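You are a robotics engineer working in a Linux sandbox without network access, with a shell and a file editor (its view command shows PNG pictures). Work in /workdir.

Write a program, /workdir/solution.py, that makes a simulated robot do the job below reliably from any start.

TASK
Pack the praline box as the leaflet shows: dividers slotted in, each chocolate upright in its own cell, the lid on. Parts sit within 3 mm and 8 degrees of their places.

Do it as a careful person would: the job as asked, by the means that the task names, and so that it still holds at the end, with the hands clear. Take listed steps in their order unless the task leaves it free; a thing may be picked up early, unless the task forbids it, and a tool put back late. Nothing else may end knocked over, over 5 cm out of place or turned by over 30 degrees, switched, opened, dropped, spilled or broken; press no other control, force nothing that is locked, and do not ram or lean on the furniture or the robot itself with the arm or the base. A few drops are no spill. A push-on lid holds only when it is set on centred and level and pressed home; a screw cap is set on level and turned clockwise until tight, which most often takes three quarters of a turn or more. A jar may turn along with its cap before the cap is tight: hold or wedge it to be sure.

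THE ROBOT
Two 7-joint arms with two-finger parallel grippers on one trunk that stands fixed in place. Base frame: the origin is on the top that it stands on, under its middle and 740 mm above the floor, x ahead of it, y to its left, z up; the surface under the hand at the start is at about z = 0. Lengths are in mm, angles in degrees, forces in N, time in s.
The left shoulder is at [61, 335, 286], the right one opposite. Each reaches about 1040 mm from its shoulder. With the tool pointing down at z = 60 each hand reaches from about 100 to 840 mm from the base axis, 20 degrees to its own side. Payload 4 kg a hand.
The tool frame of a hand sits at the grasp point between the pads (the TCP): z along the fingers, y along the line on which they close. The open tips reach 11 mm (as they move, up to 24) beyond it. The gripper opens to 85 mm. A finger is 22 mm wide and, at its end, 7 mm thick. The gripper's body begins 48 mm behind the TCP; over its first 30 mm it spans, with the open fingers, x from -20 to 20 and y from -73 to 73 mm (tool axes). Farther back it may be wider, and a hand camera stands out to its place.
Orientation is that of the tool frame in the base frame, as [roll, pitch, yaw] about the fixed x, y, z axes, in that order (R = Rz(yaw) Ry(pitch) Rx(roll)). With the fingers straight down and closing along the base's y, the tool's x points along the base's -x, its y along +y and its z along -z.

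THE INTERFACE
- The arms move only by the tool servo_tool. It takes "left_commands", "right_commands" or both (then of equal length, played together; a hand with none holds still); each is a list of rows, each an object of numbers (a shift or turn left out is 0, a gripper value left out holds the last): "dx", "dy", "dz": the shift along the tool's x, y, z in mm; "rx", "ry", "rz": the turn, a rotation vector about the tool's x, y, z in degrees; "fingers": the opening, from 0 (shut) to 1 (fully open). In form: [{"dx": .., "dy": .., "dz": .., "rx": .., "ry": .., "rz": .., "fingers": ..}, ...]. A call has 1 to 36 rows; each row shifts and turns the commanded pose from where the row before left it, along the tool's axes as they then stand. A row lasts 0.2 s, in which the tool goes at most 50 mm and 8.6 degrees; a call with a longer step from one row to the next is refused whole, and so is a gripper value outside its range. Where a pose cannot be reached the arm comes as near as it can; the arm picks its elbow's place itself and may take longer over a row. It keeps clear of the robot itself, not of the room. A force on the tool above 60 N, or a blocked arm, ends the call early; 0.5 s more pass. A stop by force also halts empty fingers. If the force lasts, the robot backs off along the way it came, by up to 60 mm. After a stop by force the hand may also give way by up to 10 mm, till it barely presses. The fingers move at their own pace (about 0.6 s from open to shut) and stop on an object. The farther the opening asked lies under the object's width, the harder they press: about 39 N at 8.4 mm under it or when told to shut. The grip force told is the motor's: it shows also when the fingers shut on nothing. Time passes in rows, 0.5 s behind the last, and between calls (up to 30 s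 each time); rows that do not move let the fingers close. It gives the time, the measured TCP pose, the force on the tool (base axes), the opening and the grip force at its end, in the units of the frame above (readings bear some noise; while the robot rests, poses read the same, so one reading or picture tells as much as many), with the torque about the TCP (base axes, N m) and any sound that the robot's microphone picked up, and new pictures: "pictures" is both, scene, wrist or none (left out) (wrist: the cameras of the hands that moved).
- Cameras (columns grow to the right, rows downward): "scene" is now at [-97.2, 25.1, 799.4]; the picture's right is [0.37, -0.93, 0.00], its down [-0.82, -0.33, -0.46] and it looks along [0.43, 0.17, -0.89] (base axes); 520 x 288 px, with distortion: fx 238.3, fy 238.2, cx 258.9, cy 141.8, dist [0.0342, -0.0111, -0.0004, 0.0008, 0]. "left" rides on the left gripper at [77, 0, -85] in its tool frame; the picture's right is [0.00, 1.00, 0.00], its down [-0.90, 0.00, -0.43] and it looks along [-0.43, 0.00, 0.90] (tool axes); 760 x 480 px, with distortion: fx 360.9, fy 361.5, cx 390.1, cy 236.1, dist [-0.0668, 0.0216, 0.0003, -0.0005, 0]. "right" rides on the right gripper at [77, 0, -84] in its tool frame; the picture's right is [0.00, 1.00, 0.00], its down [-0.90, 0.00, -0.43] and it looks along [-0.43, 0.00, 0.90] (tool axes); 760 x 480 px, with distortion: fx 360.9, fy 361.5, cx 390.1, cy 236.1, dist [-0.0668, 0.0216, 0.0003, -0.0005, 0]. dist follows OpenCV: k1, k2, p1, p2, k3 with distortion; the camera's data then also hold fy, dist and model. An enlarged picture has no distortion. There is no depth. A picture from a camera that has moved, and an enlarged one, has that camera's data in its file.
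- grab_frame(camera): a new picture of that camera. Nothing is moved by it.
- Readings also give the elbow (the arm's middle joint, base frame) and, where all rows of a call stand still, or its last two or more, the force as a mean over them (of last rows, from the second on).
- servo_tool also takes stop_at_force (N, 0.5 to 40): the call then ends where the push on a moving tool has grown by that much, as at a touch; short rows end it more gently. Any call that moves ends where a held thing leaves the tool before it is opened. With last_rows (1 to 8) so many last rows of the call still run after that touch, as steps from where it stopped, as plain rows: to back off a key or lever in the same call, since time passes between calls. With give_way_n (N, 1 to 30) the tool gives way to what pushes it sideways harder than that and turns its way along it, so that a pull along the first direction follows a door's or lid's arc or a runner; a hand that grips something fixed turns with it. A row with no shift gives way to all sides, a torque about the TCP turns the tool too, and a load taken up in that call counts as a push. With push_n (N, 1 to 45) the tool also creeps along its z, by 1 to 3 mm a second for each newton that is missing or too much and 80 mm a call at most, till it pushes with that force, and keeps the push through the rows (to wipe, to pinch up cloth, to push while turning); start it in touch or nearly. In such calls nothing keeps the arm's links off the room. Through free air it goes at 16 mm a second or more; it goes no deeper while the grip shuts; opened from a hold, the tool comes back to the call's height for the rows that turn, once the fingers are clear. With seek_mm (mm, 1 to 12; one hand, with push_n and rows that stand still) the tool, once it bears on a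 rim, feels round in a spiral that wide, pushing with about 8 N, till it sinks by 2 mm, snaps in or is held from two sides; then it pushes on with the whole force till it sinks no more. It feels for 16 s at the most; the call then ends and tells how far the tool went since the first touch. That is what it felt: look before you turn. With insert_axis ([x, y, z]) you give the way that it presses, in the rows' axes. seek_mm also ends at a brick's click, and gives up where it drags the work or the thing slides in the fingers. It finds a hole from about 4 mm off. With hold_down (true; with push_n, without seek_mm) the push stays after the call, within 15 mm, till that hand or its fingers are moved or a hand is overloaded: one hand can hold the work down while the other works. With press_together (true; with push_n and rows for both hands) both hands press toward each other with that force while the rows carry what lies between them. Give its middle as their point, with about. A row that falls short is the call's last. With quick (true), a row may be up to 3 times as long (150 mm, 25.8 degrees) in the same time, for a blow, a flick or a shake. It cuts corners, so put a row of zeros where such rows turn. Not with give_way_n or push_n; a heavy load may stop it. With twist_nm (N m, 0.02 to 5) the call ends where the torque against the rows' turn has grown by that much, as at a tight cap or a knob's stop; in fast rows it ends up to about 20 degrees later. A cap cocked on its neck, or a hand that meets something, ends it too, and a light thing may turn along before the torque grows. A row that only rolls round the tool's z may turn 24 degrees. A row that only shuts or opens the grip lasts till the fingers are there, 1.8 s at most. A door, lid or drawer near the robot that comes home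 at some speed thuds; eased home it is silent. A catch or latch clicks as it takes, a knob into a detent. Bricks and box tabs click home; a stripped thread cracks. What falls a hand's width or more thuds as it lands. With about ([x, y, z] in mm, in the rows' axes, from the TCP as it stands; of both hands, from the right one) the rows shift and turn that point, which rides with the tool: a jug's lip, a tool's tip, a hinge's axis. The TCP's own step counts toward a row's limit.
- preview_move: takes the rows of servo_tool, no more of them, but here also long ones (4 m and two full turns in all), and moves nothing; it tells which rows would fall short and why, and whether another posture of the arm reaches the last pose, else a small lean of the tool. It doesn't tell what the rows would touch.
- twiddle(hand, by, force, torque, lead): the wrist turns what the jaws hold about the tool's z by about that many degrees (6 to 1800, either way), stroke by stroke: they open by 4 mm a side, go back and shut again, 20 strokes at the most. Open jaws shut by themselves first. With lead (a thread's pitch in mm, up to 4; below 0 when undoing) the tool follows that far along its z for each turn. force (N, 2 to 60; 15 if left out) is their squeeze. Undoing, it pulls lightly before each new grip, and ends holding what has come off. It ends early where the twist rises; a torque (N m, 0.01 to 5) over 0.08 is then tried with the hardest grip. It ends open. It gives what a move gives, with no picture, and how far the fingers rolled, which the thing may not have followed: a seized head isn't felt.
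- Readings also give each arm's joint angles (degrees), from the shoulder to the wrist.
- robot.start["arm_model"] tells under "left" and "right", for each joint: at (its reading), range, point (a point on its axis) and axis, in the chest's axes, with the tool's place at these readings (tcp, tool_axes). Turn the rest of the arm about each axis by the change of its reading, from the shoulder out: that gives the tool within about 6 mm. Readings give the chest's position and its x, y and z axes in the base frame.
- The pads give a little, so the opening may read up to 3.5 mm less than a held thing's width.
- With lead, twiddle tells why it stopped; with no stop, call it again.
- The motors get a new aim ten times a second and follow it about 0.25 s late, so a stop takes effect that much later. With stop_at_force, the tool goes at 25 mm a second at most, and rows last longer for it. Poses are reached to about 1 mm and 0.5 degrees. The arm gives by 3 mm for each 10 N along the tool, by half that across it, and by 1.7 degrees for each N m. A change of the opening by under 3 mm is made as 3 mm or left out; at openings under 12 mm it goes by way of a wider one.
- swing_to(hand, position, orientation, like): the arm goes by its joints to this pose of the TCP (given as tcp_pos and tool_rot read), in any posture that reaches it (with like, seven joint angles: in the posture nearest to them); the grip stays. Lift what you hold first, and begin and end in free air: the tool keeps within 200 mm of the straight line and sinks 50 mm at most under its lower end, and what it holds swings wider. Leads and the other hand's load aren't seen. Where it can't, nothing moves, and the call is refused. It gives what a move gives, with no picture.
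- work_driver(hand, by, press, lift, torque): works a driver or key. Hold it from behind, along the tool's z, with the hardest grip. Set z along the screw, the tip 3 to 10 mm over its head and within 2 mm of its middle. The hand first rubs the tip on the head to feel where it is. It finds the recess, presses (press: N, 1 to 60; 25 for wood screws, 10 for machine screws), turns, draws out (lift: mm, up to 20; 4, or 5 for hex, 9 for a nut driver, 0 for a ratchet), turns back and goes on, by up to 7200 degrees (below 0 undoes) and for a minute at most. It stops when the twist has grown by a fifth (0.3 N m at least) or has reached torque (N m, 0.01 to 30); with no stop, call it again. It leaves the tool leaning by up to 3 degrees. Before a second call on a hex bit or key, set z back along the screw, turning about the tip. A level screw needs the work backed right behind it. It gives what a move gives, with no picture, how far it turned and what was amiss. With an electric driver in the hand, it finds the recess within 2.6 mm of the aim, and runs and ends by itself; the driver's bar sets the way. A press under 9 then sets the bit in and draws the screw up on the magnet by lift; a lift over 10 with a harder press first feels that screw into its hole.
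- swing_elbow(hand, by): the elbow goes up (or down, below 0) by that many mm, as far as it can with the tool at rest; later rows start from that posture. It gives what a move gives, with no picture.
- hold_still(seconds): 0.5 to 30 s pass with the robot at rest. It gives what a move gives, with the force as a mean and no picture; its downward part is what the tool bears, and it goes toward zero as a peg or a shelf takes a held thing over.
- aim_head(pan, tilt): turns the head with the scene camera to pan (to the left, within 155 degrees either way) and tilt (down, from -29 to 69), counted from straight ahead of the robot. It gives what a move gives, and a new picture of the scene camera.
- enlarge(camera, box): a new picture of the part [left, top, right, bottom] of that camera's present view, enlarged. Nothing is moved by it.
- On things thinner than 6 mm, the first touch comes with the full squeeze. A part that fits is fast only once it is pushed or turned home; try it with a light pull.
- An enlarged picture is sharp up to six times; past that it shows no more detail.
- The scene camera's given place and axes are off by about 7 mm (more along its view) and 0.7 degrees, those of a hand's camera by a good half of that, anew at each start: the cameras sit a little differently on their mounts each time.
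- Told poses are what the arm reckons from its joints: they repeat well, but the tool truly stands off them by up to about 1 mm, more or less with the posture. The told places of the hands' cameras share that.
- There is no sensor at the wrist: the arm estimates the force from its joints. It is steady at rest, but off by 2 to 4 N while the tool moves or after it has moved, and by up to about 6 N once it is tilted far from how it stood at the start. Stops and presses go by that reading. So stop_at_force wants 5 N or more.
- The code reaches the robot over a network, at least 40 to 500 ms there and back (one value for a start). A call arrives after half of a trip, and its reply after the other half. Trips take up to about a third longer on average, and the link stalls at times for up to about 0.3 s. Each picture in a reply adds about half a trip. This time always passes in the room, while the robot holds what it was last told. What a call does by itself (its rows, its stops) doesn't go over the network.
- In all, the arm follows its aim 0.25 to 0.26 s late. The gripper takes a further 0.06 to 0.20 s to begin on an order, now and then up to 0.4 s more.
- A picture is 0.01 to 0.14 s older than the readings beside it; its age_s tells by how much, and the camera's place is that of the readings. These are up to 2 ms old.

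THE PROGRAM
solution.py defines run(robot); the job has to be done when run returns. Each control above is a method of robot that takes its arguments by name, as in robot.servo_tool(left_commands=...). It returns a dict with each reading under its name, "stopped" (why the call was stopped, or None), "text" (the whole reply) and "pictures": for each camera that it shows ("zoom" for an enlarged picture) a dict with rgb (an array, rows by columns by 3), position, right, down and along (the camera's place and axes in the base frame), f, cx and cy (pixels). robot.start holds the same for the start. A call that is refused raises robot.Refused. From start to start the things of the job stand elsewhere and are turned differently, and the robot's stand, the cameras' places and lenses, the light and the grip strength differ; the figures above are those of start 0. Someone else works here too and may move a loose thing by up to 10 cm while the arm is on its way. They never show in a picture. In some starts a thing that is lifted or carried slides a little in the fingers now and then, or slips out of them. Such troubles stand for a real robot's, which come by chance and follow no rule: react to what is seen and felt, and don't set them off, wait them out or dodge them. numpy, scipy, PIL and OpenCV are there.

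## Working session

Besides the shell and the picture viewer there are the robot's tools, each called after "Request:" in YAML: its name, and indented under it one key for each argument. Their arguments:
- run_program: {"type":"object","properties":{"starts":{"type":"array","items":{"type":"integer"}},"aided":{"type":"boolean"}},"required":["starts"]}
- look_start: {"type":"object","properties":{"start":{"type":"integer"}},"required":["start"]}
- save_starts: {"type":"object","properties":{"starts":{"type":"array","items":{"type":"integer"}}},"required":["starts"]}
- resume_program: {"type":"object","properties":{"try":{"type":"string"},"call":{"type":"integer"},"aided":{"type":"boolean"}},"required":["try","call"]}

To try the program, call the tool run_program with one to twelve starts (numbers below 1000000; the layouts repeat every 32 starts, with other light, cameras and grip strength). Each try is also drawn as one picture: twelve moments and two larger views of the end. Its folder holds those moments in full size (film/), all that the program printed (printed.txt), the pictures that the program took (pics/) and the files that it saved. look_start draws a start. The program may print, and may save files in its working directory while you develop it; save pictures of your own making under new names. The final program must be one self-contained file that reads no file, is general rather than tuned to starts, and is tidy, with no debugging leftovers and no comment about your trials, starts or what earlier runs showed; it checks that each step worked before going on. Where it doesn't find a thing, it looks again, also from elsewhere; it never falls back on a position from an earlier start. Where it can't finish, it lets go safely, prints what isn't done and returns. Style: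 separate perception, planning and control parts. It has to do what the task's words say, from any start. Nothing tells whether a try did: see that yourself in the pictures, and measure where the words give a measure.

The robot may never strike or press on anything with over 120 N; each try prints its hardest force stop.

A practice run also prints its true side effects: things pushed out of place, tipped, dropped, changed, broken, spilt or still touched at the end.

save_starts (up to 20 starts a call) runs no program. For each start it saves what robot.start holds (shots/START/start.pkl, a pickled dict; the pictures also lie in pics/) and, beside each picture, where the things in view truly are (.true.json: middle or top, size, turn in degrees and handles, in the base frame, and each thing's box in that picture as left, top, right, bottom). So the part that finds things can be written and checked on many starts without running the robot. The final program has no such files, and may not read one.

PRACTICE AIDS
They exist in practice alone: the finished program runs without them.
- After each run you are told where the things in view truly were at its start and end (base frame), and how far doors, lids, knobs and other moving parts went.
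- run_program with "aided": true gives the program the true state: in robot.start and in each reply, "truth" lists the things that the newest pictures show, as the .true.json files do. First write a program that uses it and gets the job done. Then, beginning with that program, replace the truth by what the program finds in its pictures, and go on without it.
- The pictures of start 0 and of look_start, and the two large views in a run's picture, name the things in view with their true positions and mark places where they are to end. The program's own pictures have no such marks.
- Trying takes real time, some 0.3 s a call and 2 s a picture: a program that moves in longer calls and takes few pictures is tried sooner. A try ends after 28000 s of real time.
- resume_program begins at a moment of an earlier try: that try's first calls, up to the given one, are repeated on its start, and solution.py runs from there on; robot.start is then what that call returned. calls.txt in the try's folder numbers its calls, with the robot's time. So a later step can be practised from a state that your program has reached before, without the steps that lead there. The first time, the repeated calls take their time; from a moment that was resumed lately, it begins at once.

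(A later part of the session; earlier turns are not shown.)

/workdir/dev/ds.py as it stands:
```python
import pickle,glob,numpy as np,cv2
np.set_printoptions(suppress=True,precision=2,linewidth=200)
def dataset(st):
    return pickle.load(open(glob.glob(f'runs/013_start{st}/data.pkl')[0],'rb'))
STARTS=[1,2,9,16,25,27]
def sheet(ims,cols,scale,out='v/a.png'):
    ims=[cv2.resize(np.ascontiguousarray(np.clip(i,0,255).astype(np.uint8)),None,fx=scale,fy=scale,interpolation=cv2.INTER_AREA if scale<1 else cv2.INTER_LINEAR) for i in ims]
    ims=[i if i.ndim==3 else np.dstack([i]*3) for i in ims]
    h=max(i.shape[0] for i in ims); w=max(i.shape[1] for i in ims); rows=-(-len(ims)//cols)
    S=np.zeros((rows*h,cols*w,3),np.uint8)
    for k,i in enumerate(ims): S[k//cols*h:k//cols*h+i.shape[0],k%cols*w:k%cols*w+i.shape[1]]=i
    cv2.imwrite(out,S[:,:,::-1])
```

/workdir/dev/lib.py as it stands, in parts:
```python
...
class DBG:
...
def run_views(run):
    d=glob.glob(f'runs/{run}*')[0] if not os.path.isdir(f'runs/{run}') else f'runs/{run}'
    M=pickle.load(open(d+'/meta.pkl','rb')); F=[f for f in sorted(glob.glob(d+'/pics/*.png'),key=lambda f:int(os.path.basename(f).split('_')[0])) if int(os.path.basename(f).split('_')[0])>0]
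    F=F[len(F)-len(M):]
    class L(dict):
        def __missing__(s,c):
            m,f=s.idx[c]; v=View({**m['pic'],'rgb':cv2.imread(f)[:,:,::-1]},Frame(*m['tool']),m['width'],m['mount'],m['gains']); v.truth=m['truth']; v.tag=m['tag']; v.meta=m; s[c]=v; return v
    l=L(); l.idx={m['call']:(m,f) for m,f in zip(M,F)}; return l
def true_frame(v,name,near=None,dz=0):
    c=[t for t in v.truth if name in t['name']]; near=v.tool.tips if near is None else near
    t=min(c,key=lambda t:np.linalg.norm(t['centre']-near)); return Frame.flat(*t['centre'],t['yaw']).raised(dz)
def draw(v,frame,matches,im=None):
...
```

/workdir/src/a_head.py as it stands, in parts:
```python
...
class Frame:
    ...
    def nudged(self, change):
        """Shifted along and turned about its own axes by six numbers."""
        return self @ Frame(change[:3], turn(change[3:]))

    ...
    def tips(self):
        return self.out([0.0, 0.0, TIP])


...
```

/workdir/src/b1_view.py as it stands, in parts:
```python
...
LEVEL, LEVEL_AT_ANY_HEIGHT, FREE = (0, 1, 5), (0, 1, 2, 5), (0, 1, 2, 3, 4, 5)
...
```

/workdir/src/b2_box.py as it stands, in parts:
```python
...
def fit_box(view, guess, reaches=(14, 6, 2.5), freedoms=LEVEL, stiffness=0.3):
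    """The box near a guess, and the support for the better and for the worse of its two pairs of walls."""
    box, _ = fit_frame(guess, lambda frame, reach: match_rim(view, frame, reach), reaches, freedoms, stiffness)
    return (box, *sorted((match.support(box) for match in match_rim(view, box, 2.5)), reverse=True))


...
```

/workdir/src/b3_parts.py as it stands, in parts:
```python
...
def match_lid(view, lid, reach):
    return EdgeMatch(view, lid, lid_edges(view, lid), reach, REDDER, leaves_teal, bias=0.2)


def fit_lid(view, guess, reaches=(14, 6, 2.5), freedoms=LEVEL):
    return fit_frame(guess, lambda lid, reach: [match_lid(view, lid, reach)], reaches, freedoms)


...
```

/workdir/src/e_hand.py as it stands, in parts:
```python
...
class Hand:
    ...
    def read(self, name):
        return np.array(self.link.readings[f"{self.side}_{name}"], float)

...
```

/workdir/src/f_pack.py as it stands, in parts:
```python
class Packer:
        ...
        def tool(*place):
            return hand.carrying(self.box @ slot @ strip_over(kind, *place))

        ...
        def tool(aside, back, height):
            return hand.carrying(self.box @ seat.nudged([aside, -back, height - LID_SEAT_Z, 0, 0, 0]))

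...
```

```bash
cd /workdir; cat > dev/t23.py <<'E'
exec(open('dev/lib.py').read())
ims=[]
for run,tag,k in (('016_start15','approach',-1),('016_start6','approach',-1),('016_start10','see_held_lid',0),('016_start11','see_held_lid',1)):
    V=run_views(run); c=[c for c,(m,f) in V.idx.items() if m['tag']==tag][k]; v=V[c]
    g=true_frame(v,'lid',dz=-18).nudged([0,0,0,0,0,90])
    lid,s=fit_lid(v,g,(6,3,2.5),LEVEL_AT_ANY_HEIGHT); print(run,c,g.origin,lid.origin,s)
    ims.append(draw(v,lid,[match_lid(v,lid,2.5)]))
sheet(ims,2,1.2)
E
python3 dev/t23.py
```

```text
016_start15 423 [353.  70.  20.] [355.01  71.33  21.57] 0.958139534883721
016_start6 624 [326.  93.  20.] [325.64  93.66  21.12] 0.9813953488372092
016_start10 310 [361. -29.  66.] [360.62 -28.65  66.62] 0.7816091954022989
016_start11 296 [ 363. -199.   64.] [ 362.7  -200.17   65.34] 0.6647727272727273
```

View /workdir/v/a.png

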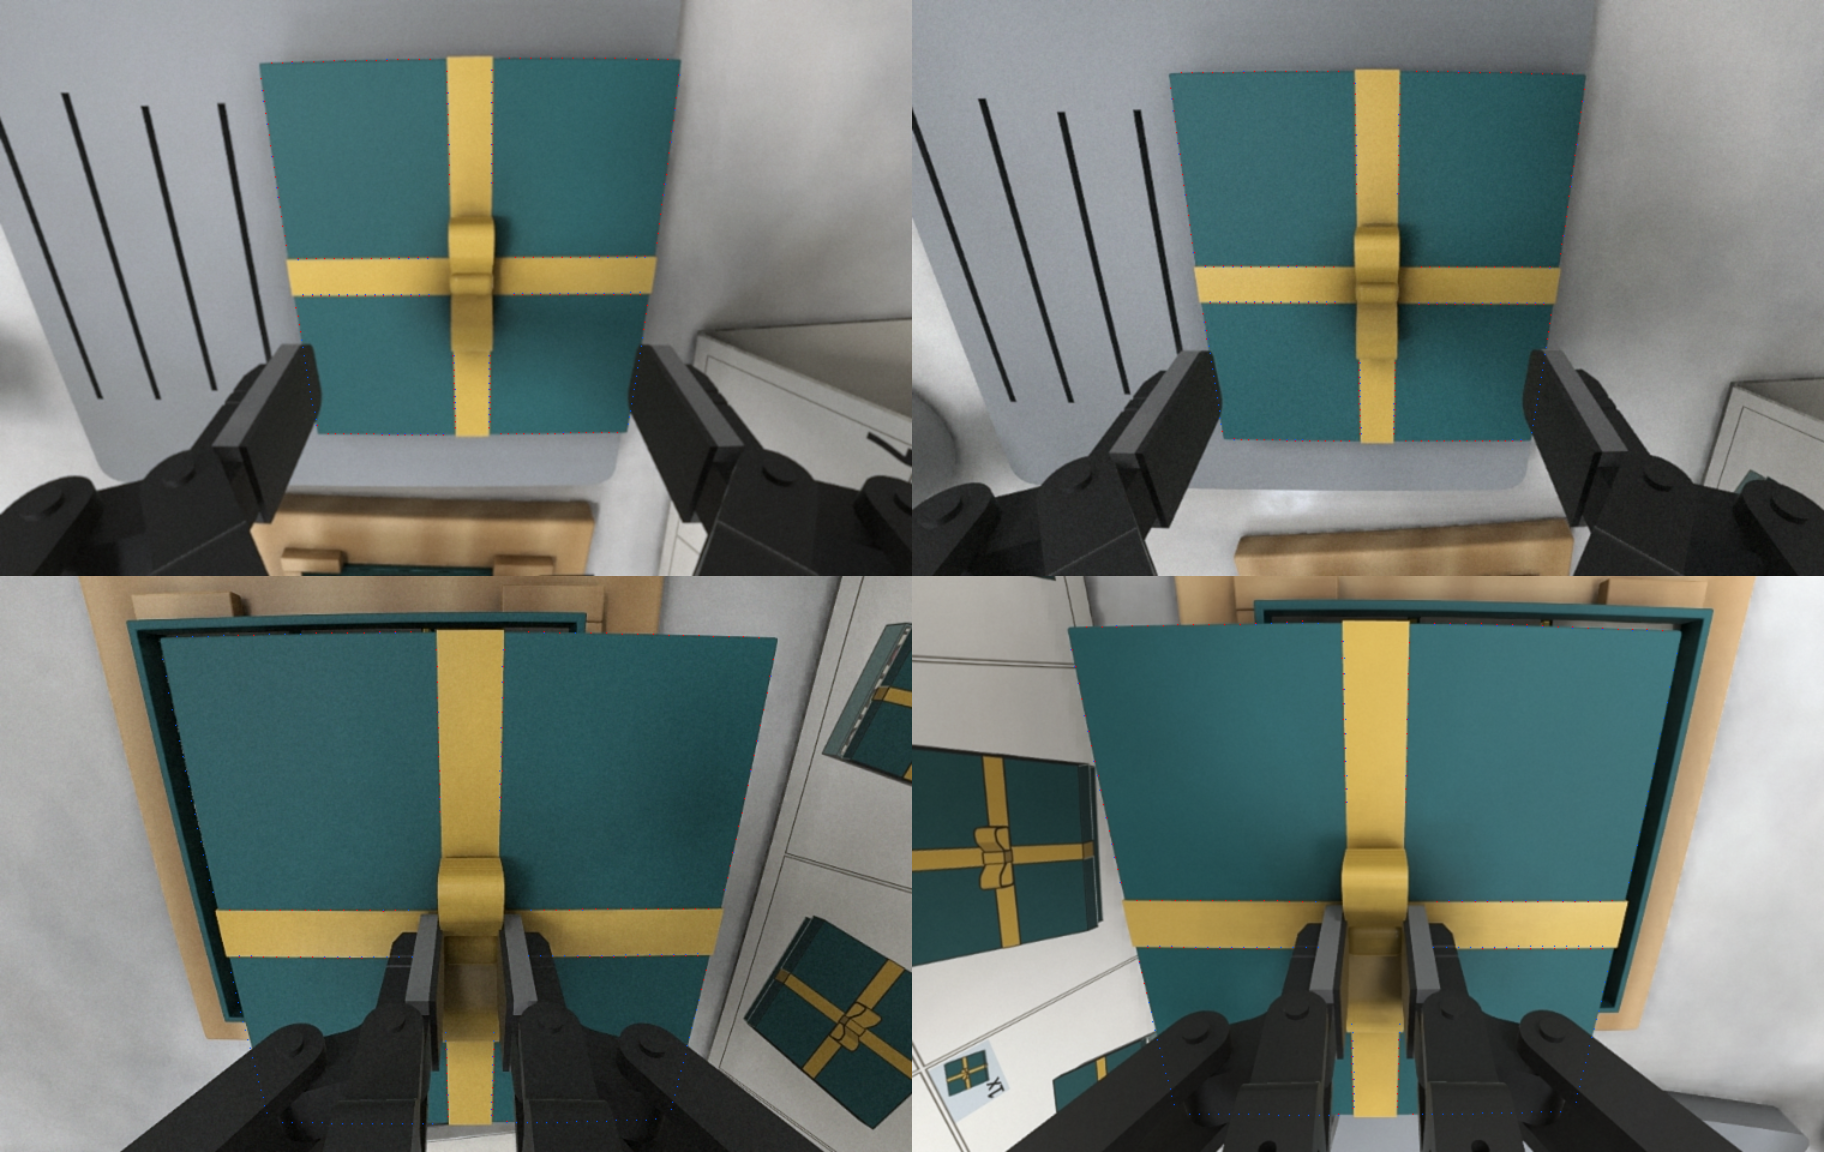

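```bash
cd /workdir; cat > dev/t24.py <<'E'
exec(open('dev/lib.py').read())
for run in sorted(glob.glob('runs/01[56]_start*')):
    V=run_views(run[5:]); B={'left':[],'right':[]};L=[]
    for c,(m,f) in V.idx.items():
        if not m['mount'].any() or not m['truth']: continue
        names=[t['name'] for t in m['truth']]
        if m['tag']=='over_box' and m['tool'][0][2]>110 and 'praline box' in names and len(B[m['side']])<8:
            v=V[c]; g=true_frame(v,'praline box',dz=-34).nudged([0,0,0,0,0,90]); b,s1,s2=fit_box(v,g,(8,4,2.5),LEVEL_AT_ANY_HEIGHT,0.02)
            if s2>0.8: B[m['side']].append(b.origin-g.origin)
        if m['tag']=='approach' and 'ribboned lid' in names:
            v=V[c]; g=true_frame(v,'lid',dz=-18).nudged([0,0,0,0,0,90])
            if np.linalg.norm(g.origin[:2]-v.tool.tips[:2])<20:
                lid,s=fit_lid(v,g,(8,4,2.5),LEVEL_AT_ANY_HEIGHT); L.append((m['side'][0],np.round(lid.origin-g.origin,1),round(s,2)))
    print(run[5:],*[f'{s[0]} {np.mean(b,0)} sd{np.std(b,0)}' for s,b in B.items() if b],'LID',L[:1])
import json
print([t for t in V[c].truth if 'lid' in t['name']][:1])
E
python3 dev/t24.py | sed 's/  */ /g'
```

```text
015_start1 r [1.34 0.4 0.03] sd[0.3 0.19 0.15] LID [('l', array([0.6, 0.4, 0.5]), np.float64(0.92))]
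015_start18 l [-0.25 1.28 0.11] sd[0.21 0.14 0.2 ] r [ 0.66 -0.24 0.14] sd[0.13 0.32 0.13] LID [('l', array([-0.5, 0.2, 0.7]), np.float64(1.0))]
015_start2 r [-0.48 0.62 -0.11] sd[0.17 0.09 0.09] LID []
015_start7 l [-0.81 -0.38 0.22] sd[0.32 0.13 0.16] r [-0.18 0.83 0.24] sd[0.45 0.23 0.14] LID [('l', array([-0.9, -0.7, 0.4]), np.float64(1.0))]
016_start10 l [0.4 0.21 0.07] sd[0.22 0.2 0.12] r [ 1.19 -0.76 0.09] sd[0.26 0.2 0.1 ] LID [('l', array([-0.7, 0.4, 0.6]), np.float64(1.0))]
016_start11 r [ 0.27 -0.77 0.11] sd[0.3 0.4 0.19] LID [('r', array([-0.1, -1.2, 0.7]), np.float64(1.0))]
016_start13 l [ 0.17 -0.59 0.17] sd[0.2 0.21 0.14] r [-0.73 -1.3 0.31] sd[0.18 0.14 0.18] LID []
016_start14 l [-0.23 1.21 0.13] sd[0.2 0.2 0.13] r [-0.25 0.49 0.08] sd[0.27 0.18 0.17] LID [('l', array([-1. , -0.1, 0.5]), np.float64(1.0))]
016_start15 r [ 1.86 -0.5 0.08] sd[0.73 0.38 0.38] LID [('r', array([1.8, 1.1, 1.8]), np.float64(0.95))]
016_start16 r [0.26 0.87 0.18] sd[0.39 0.22 0.1 ] LID [('r', array([0.5, 0.8, 1. ]), np.float64(0.99))]
016_start3 l [0.11 0.4 0.24] sd[0.21 0.3 0.15] r [ 0.6 -0.56 -0.04] sd[0.4 0.23 0.14] LID [('l', array([ 0.4, -0.4, 0.7]), np.float64(0.89))]
016_start5 r [ 1.12 0.72 -0.02] sd[0.36 0.28 0.28] LID [('r', array([-0.3, 1.1, 0.3]), np.float64(1.0))]
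016_start6 r [0.24 0.88 0.35] sd[0.17 0.33 0.26] LID [('r', array([-0.3, 0.5, 1.2]), np.float64(1.0))]
016_start8 l [-0.63 -0.16 -0.07] sd[0.11 0.36 0.12] r [ 0.37 0.39 -0.03] sd[0.28 0.16 0.18] LID [('l', array([0.3, 0.4, 0.6]), np.float64(0.94))]
[{'name': 'ribboned lid', 'centre': [326.0, -16.0, 52.0], 'size': [164.0, 152.0, 36.0], 'yaw': -90.0, 'tilt': 0, 'foot_top_z': [34.0, 70.0]}]
```

```bash
cd /workdir; ls; ls src dev; cat build.py; cat src/a_head.py src/b1_view.py src/b2_box.py
```

```text
build.py
dev
mont.py
pics
runs
shots
solution.py
src
start0
tab.py
v
dev:
base.py
cal.pkl
dbg.py
ds.py
e1.py
e2.py
e3.py
e4.py
e5.py
e6.py
e7.py
e8.py
ed.py
fix4l.npy
lay.pkl
leafs.py
lib.py
mkres.py
res_state.py
show.sh
t1.py
t10.py
t11.py
t12.py
t13.py
t2.py
t20.py
t21.py
t22.py
t23.py
t24.py
t3.py
t4.py
t5.py
t6.py
t7.py
t8.py
t9.py
vis.py
x10.py
x11.py
x12.py
x13.py
x14.py
x15.py
x9.py

src:
a_head.py
b1_view.py
b2_box.py
b3_parts.py
b4_sight.py
c_arm.py
d_plan.py
e_hand.py
f_pack.py
import os,sys
final='final' in sys.argv[1:]
extra=[a for a in sys.argv[1:] if a!='final']
parts=[open('src/'+f).read() for f in sorted(os.listdir('src')) if f.endswith('.py')]
if not final: parts.insert(1,open('dev/dbg.py').read())
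s='\n\n\n'.join(p.strip('\n') for p in parts+[open(e).read() for e in extra])+'\n'
if final: s=''.join(l for l in s.splitlines(True) if not l.rstrip().endswith('# DBG'))
compile(s,'solution.py','exec'); open('solution.py','w').write(s); print(len(s.splitlines()),'lines')
import numpy as np
import cv2
from scipy.ndimage import gaussian_filter1d
from scipy.optimize import least_squares
from scipy.spatial.transform import Rotation

UP = np.array([0.0, 0.0, 1.0])
TIP = 23.0            # fingertips beyond the TCP at small openings
FULL_OPENING = 85.0

# The box: x across, y along, heights over the table.
BOX_HALF = np.array([72.3, 78.3])
WALL = 3.0
FLOOR_Z, LINER_Z, RIM_Z = 22.0, 40.0, 50.0
PITCH = np.array([44.4, 48.4])

# Strips: x along, origin under the middle of the lower edge.
STRIP_LENGTH = {"long": 150.0, "short": 138.0}
STRIP_THICKNESS, STRIP_HEIGHT = 2.5, 18.0
BOARD_Z, GROOVE_Z = 20.0, 13.0

# The lid: axes as the box's, origin in the middle of its open side.
LID_HALF = np.array([76.0, 82.0])
LID_HEIGHT, RIBBON_WIDTH = 18.5, 16.0
LID_SEAT_Z = 34.0

# Pralines: radius and height of the circles that span their outline, origin under the cup.
TRAY_Z = 4.0
CUP = [(12.1, 0.0), (14.5, 11.5)]
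DOME = [(12.6, 15.4), (10.7, 18.7), (7.5, 21.3), (3.4, 22.8)]
PROFILES = {"cherry": CUP + DOME, "foil": CUP + DOME, "white": CUP + DOME,
            "hazelnut": CUP + [(12.3, 19.4), (3.0, 22.5)], "pistachio": CUP + [(13.4, 18.0), (2.0, 22.5)]}

# The leaflet's plan: cells counted away from the robot and to its left.
CELLS = {(0, 0): "foil", (0, 1): "hazelnut", (0, -1): "hazelnut", (1, 0): "pistachio", (-1, 0): "pistachio",
         (1, 1): "white", (-1, -1): "white", (1, -1): "cherry", (-1, 1): "cherry"}

# Openings of the jaws: on the way down, asked for the grip, and the least that a held part leaves.
JAWS = {"long": (16, 0, 1.0), "short": (16, 0, 1.0), "lid": (34, 0, 10),
        "cherry": (42, 21, 21.8), "foil": (42, 21, 21.8), "white": (42, 21, 21.8),
        "hazelnut": (42, 22.5, 23.3), "pistachio": (42, 22.5, 23.3)}


def wrap(angle, period=360.0):
    return (angle + period / 2) % period - period / 2


def about_z(angle):
    c, s = np.cos(np.radians(angle)), np.sin(np.radians(angle))
    return np.array([[c, -s, 0.0], [s, c, 0.0], [0.0, 0.0, 1.0]])


def about_y(angle):
    c, s = np.cos(np.radians(angle)), np.sin(np.radians(angle))
    return np.array([[c, 0.0, s], [0.0, 1.0, 0.0], [-s, 0.0, c]])


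def turn(vector):
    return Rotation.from_rotvec(vector, degrees=True).as_matrix()


def turn_vector(matrix):
    return Rotation.from_matrix(matrix).as_rotvec(degrees=True)


def bearing(vector):
    return float(np.degrees(np.arctan2(vector[1], vector[0])))


class Frame:
    """A place and three axes."""

    def __init__(self, origin, axes=np.eye(3)):
        self.origin = np.array(origin, float)
        self.axes = np.array(axes, float)

    @staticmethod
    def flat(x, y, z, yaw):
        return Frame([x, y, z], about_z(yaw))

    def __matmul__(self, other):
        return Frame(self.out(other.origin), self.axes @ other.axes)

    def inverse(self):
        return Frame(-self.origin @ self.axes, self.axes.T)

    def out(self, points):
        """Points given in this frame, in the frame around it."""
        return np.asarray(points, float) @ self.axes.T + self.origin

    def into(self, points):
        return (np.asarray(points, float) - self.origin) @ self.axes

    def shifted(self, shift):
        return Frame(self.origin + shift, self.axes)

    def raised(self, height):
        return self.shifted(height * UP)

    def nudged(self, change):
        """Shifted along and turned about its own axes by six numbers."""
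        return self @ Frame(change[:3], turn(change[3:]))

    def toward(self, other, share):
        rotation = turn_vector(self.axes.T @ other.axes)
        return Frame(self.origin + share * (other.origin - self.origin), self.axes @ turn(share * rotation))

    def gap(self, other):
        """Distance and angle to another frame."""
        return (np.linalg.norm(other.origin - self.origin),
                np.linalg.norm(turn_vector(self.axes.T @ other.axes)))

    @property
    def yaw(self):
        return bearing(self.axes[:, 0])

    @property
    def lean(self):
        return float(np.degrees(np.arcsin(self.axes[2, 0])))

    @property
    def tips(self):
        return self.out([0.0, 0.0, TIP])


def tool_pose(tips, yaw, lean=0.0):
    """The tool with its fingertips at a point, its camera's side toward yaw and raised by lean."""
    axes = about_z(yaw) @ about_y(-lean) @ np.diag([1.0, -1.0, -1.0])
    return Frame(np.asarray(tips, float) - TIP * axes[:, 2], axes)


def white_gains(rgb):
    """Channel gains that turn the table grey."""
    pixels = rgb.reshape(-1, 3)[::7].astype(float)
    pixels = pixels[pixels.max(axis=1) < 250]
    pixels = pixels[pixels[:, 2] >= np.percentile(pixels[:, 2], 65)]
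    return np.median(pixels[:, 1:2] / np.maximum(pixels, 1), axis=0)


def colour_classes(rgb):
    """Masks of the job's colours for an array of white-balanced pixels."""
    hsv = cv2.cvtColor(rgb.reshape(-1, 1, 3).astype(np.float32) + 4, cv2.COLOR_RGB2HSV).reshape(rgb.shape)
    hue, saturation, value = wrap(hsv[..., 0] - 150) + 150, hsv[..., 1], hsv[..., 2]
    return {
        "teal": (hue > 150) & (hue < 205) & (saturation > 0.24) & (value > 18),
        "gold": (hue > 38) & (hue < 60) & (saturation > 0.42) & (value > 40),
        "nut": (hue > 24) & (hue < 36) & (saturation > 0.45) & (value > 70),
        "brown": (hue > 6) & (hue < 27) & (saturation > 0.25) & (value > 25),
        "red": (hue > -12) & (hue <= 6) & (saturation > 0.5) & (value > 45),
        "green": (hue > 70) & (hue < 105) & (saturation > 0.3) & (value > 45),
        "cream": (hue > 25) & (hue < 65) & (saturation > 0.06) & (saturation < 0.3) & (value > 80),
    }


class View:
    """A hand camera's picture, with the mapping between its pixels and the base frame."""

    def __init__(self, picture, tool, opening, mount, gains):
        self.rgb = (picture["rgb"] * gains).astype(np.float32)
        self.focal = np.array([picture["f"], picture.get("fy", picture["f"])])
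        self.centre = np.array([picture["cx"], picture["cy"]])
        self.distortion = np.array(picture.get("dist", np.zeros(5)), float)
        axes = np.array([picture["right"], picture["down"], picture["along"]], float).T
        self.told = Frame(picture["position"], Rotation.from_matrix(axes).as_matrix())
        self.camera = self.told.nudged(mount)
        self.tool = tool
        self.free = np.ones(self.rgb.shape[:2], np.uint8)
        self.hide_fingers(opening)

    def project(self, points):
        local = self.camera.into(points)
        depth = np.maximum(local[..., 2], 1.0)
        x, y = np.clip(local[..., 0] / depth, -2, 2), np.clip(local[..., 1] / depth, -2, 2)
        k1, k2, p1, p2, k3 = self.distortion
        r2 = x * x + y * y
        limited = np.minimum(r2, 2.0)
        radial = 1 + limited * (k1 + limited * (k2 + limited * k3))
        return np.stack([x * radial + 2 * p1 * x * y + p2 * (r2 + 2 * x * x),
                         y * radial + p1 * (r2 + 2 * y * y) + 2 * p2 * x * y], -1) * self.focal + self.centre

    def hide_fingers(self, opening):
        inner, tip = opening / 2 - 0.5, 24.5 - 13 * (opening / FULL_OPENING) ** 2.4
        parts = [[(11.5, inner, tip), (11.5, inner + 9, tip), (7, inner + 17, tip - 5),
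                  (11.5, inner, tip - 39), (14, inner + 18, tip - 39)],
                 [(15, inner + 6, tip - 36), (15, inner + 31, tip - 36), (14, 6, -50), (21, 75, -50)],
                 [(14, 0, -50), (21, 75, -43), (30, 0, -70), (30, 75, -70)]]
        for part in parts:
            for side in (1, -1):
                self.hide(self.tool.out(np.vstack([np.array(part) * [flip, side, 1] for flip in (1, -1)])))

    def hide(self, corners):
        """Leave out of the picture what a convex body with these corners covers."""
        cv2.fillConvexPoly(self.free, cv2.convexHull(self.project(corners).astype(np.int32)), 0)

    def sample(self, pixels):
        """Colours at a two-dimensional array of pixels, and which of them the camera sees."""
        u, v = pixels[..., 0].astype(np.float32), pixels[..., 1].astype(np.float32)
        return (cv2.remap(self.rgb, u, v, cv2.INTER_LINEAR, borderMode=cv2.BORDER_REPLICATE),
                cv2.remap(self.free, u, v, cv2.INTER_NEAREST) > 0)

    def chart(self, frame, half_x, half_y, step):
        """The frame's plane as seen from above: its points, their colours and which are in view."""
        x, y = np.meshgrid(np.arange(-half_x, half_x + 1e-6, step), np.arange(-half_y, half_y + 1e-6, step),
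                           indexing="ij")
        points = frame.out(np.stack([x, y, np.zeros_like(x)], -1))
        return (points, *self.sample(self.project(points)))

    def table_chart(self, height, step):
        """A chart of all that the camera sees of the level plane at this height."""
        drop = self.camera.origin[2] - height
        along = self.camera.axes[:, 2]
        middle = self.camera.origin + along * drop / max(-along[2], 0.6)
        return self.chart(Frame.flat(middle[0], middle[1], height, self.tool.yaw), 0.9 * drop, 1.1 * drop, step)


class Edges:
    """Points of a model's outline, each with the way out of the part, in the model's frame."""

    def __init__(self, points, tangents, outward):
        self.points, self.tangents, self.outward = (np.array(a, float) for a in (points, tangents, outward))

    @staticmethod
    def along(lines, spacing):
        """From straight lines, each given as start, end and outward direction."""
        rows = []
        for start, end, outward in lines:
            start, span = np.array(start, float), np.subtract(end, start)
            length = np.linalg.norm(span)
            rows += [(start + share * span, span / length, outward)
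                     for share in np.linspace(0, 1, int(length / spacing) + 2)]
        return Edges(*zip(*rows))


class EdgeMatch:
    """Where a picture shows a model's edges: a rise of a mix of the colour channels on the way out of the part."""

    def __init__(self, view, frame, edges, reach, mix, plausible=None, bias=0.0):
        self.view, self.points = view, edges.points
        pixels = view.project(frame.out(edges.points))
        tangents = view.project(frame.out(edges.points + 0.5 * edges.tangents)) - pixels
        tangents /= np.linalg.norm(tangents, axis=1, keepdims=True) + 1e-9
        normals = tangents[:, ::-1] * [-1, 1]
        outward = view.project(frame.out(edges.points + 0.5 * edges.outward)) - pixels
        self.normals = normals * np.sign(np.sum(outward * normals, axis=1, keepdims=True))
        offsets = np.arange(-reach - 3, reach + 3.01, 0.5)
        lines = pixels[:, None] + self.normals[:, None] * offsets[None, :, None]
        colours = np.mean([view.sample(lines + side * tangents[:, None])[0] for side in (-1.5, -0.5, 0.5, 1.5)], axis=0)
        free = view.sample(lines)[1]
        rise = gaussian_filter1d(colours @ mix, 1.4, axis=1, order=1)
        peak = (rise >= np.roll(rise, 1, axis=1)) & (rise >= np.roll(rise, -1, axis=1))
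        usable = peak & np.roll(free, 3, axis=1) & np.roll(free, -3, axis=1)
        if plausible:
            usable &= plausible(np.roll(colours, 4, axis=1), np.roll(colours, -4, axis=1))
        score = rise * usable * (np.abs(offsets) <= reach)
        rows, best = np.arange(len(pixels)), np.clip(score.argmax(axis=1), 1, len(offsets) - 2)
        low, mid, high = (rise[rows, best + k] for k in (-1, 0, 1))
        offset = offsets[best] + 0.25 * (low - high) / np.minimum(low - 2 * mid + high, -1e-6) - bias
        self.pixels = pixels + self.normals * offset[:, None]
        self.visible = free[:, len(offsets) // 2]
        self.found = score[rows, best] > 2.0

    def misfit(self, frame):
        """Pixels by which each found edge point lies off the model at this frame."""
        error = np.sum((self.view.project(frame.out(self.points)) - self.pixels) * self.normals, axis=1)
        return error[self.found]

    def support(self, frame, tolerance=1.2):
        """The share of the visible outline that the picture bears out."""
        return np.sum(np.abs(self.misfit(frame)) < tolerance) / max(self.visible.sum(), 0.4 * len(self.visible))


REDDER, BLUE, BLUE_OVER_RED = np.array([[1.0, -0.25, -0.25], [0, 0, 1.0], [-1.0, 0, 1.0]])
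LEVEL, LEVEL_AT_ANY_HEIGHT, FREE = (0, 1, 5), (0, 1, 2, 5), (0, 1, 2, 3, 4, 5)


def fit_frame(frame, match_at, reaches, freedoms=LEVEL, stiffness=0.02):
    """Move a frame along the given freedoms till its model's edges lie on the picture's; also gives the support."""
    basis = np.eye(6)[list(freedoms)]
    for reach in reaches:
        matches = match_at(frame, reach)

        def misfit(change):
            moved = frame.nudged(change @ basis)
            return np.concatenate([match.misfit(moved) for match in matches] + [stiffness * change])

        change = least_squares(misfit, np.zeros(len(basis)), loss="soft_l1" if reach > 3 else "cauchy",
                               f_scale=0.5, max_nfev=25).x
        frame = frame.nudged(change @ basis)
    return frame, min(match.support(frame) for match in matches)


def leaves_teal(before, after):
    return colour_classes(before)["teal"] & (after[..., 0] * before[..., 1] > 1.25 * before[..., 0] * after[..., 1])


def wall_lines(view, box, axis, sign):
    """The edges of a wall's top that stand free against their background from this camera."""
    normal, span = sign * np.eye(3)[axis], np.eye(3)[1 - axis] * (BOX_HALF[1 - axis] - 7)
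    camera = box.into(view.camera.origin) @ normal
    return [(normal * place + RIM_Z * UP - span, normal * place + RIM_Z * UP + span, way * normal)
            for place, way in ((BOX_HALF[axis], 1), (BOX_HALF[axis] - WALL, -1)) if (place - camera) * way > 0]


def match_walls(view, box, reach, walls):
    edges = Edges.along([line for wall in walls for line in wall_lines(view, box, *wall)], 4.0)
    return EdgeMatch(view, box, edges, reach, REDDER, leaves_teal, bias=0.2)


def match_rim(view, box, reach):
    return [match_walls(view, box, reach, [(axis, 1), (axis, -1)]) for axis in (0, 1)]


def fit_box(view, guess, reaches=(14, 6, 2.5), freedoms=LEVEL, stiffness=0.3):
    """The box near a guess, and the support for the better and for the worse of its two pairs of walls."""
    box, _ = fit_frame(guess, lambda frame, reach: match_rim(view, frame, reach), reaches, freedoms, stiffness)
    return (box, *sorted((match.support(box) for match in match_rim(view, box, 2.5)), reverse=True))


def calibrate_mount(views, box):
    """How the camera sits off its told place, from several views of the box; also the box and the least support."""
    state = np.zeros(9)
    prior = np.array([1 / 6, 1 / 6, 1 / 10, 1, 1, 1, 0.01, 0.01, 0.01])

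    def apply(values):
        for view in views:
            view.camera = view.told.nudged(values[:6])
        return box.nudged(np.eye(6)[list(LEVEL)].T @ values[6:])

    for reach in (28, 14, 6, 2.5):
        matches = [match for view in views for match in match_rim(view, apply(state), reach)]

        def misfit(values):
            frame = apply(values)
            return np.concatenate([match.misfit(frame) for match in matches] + [prior * values])

        state = least_squares(misfit, state, loss="soft_l1", f_scale=0.4, max_nfev=40).x
    fitted = apply(state)
    return state[:6], fitted, np.mean([match.support(fitted, 1.6) for match in matches])
```

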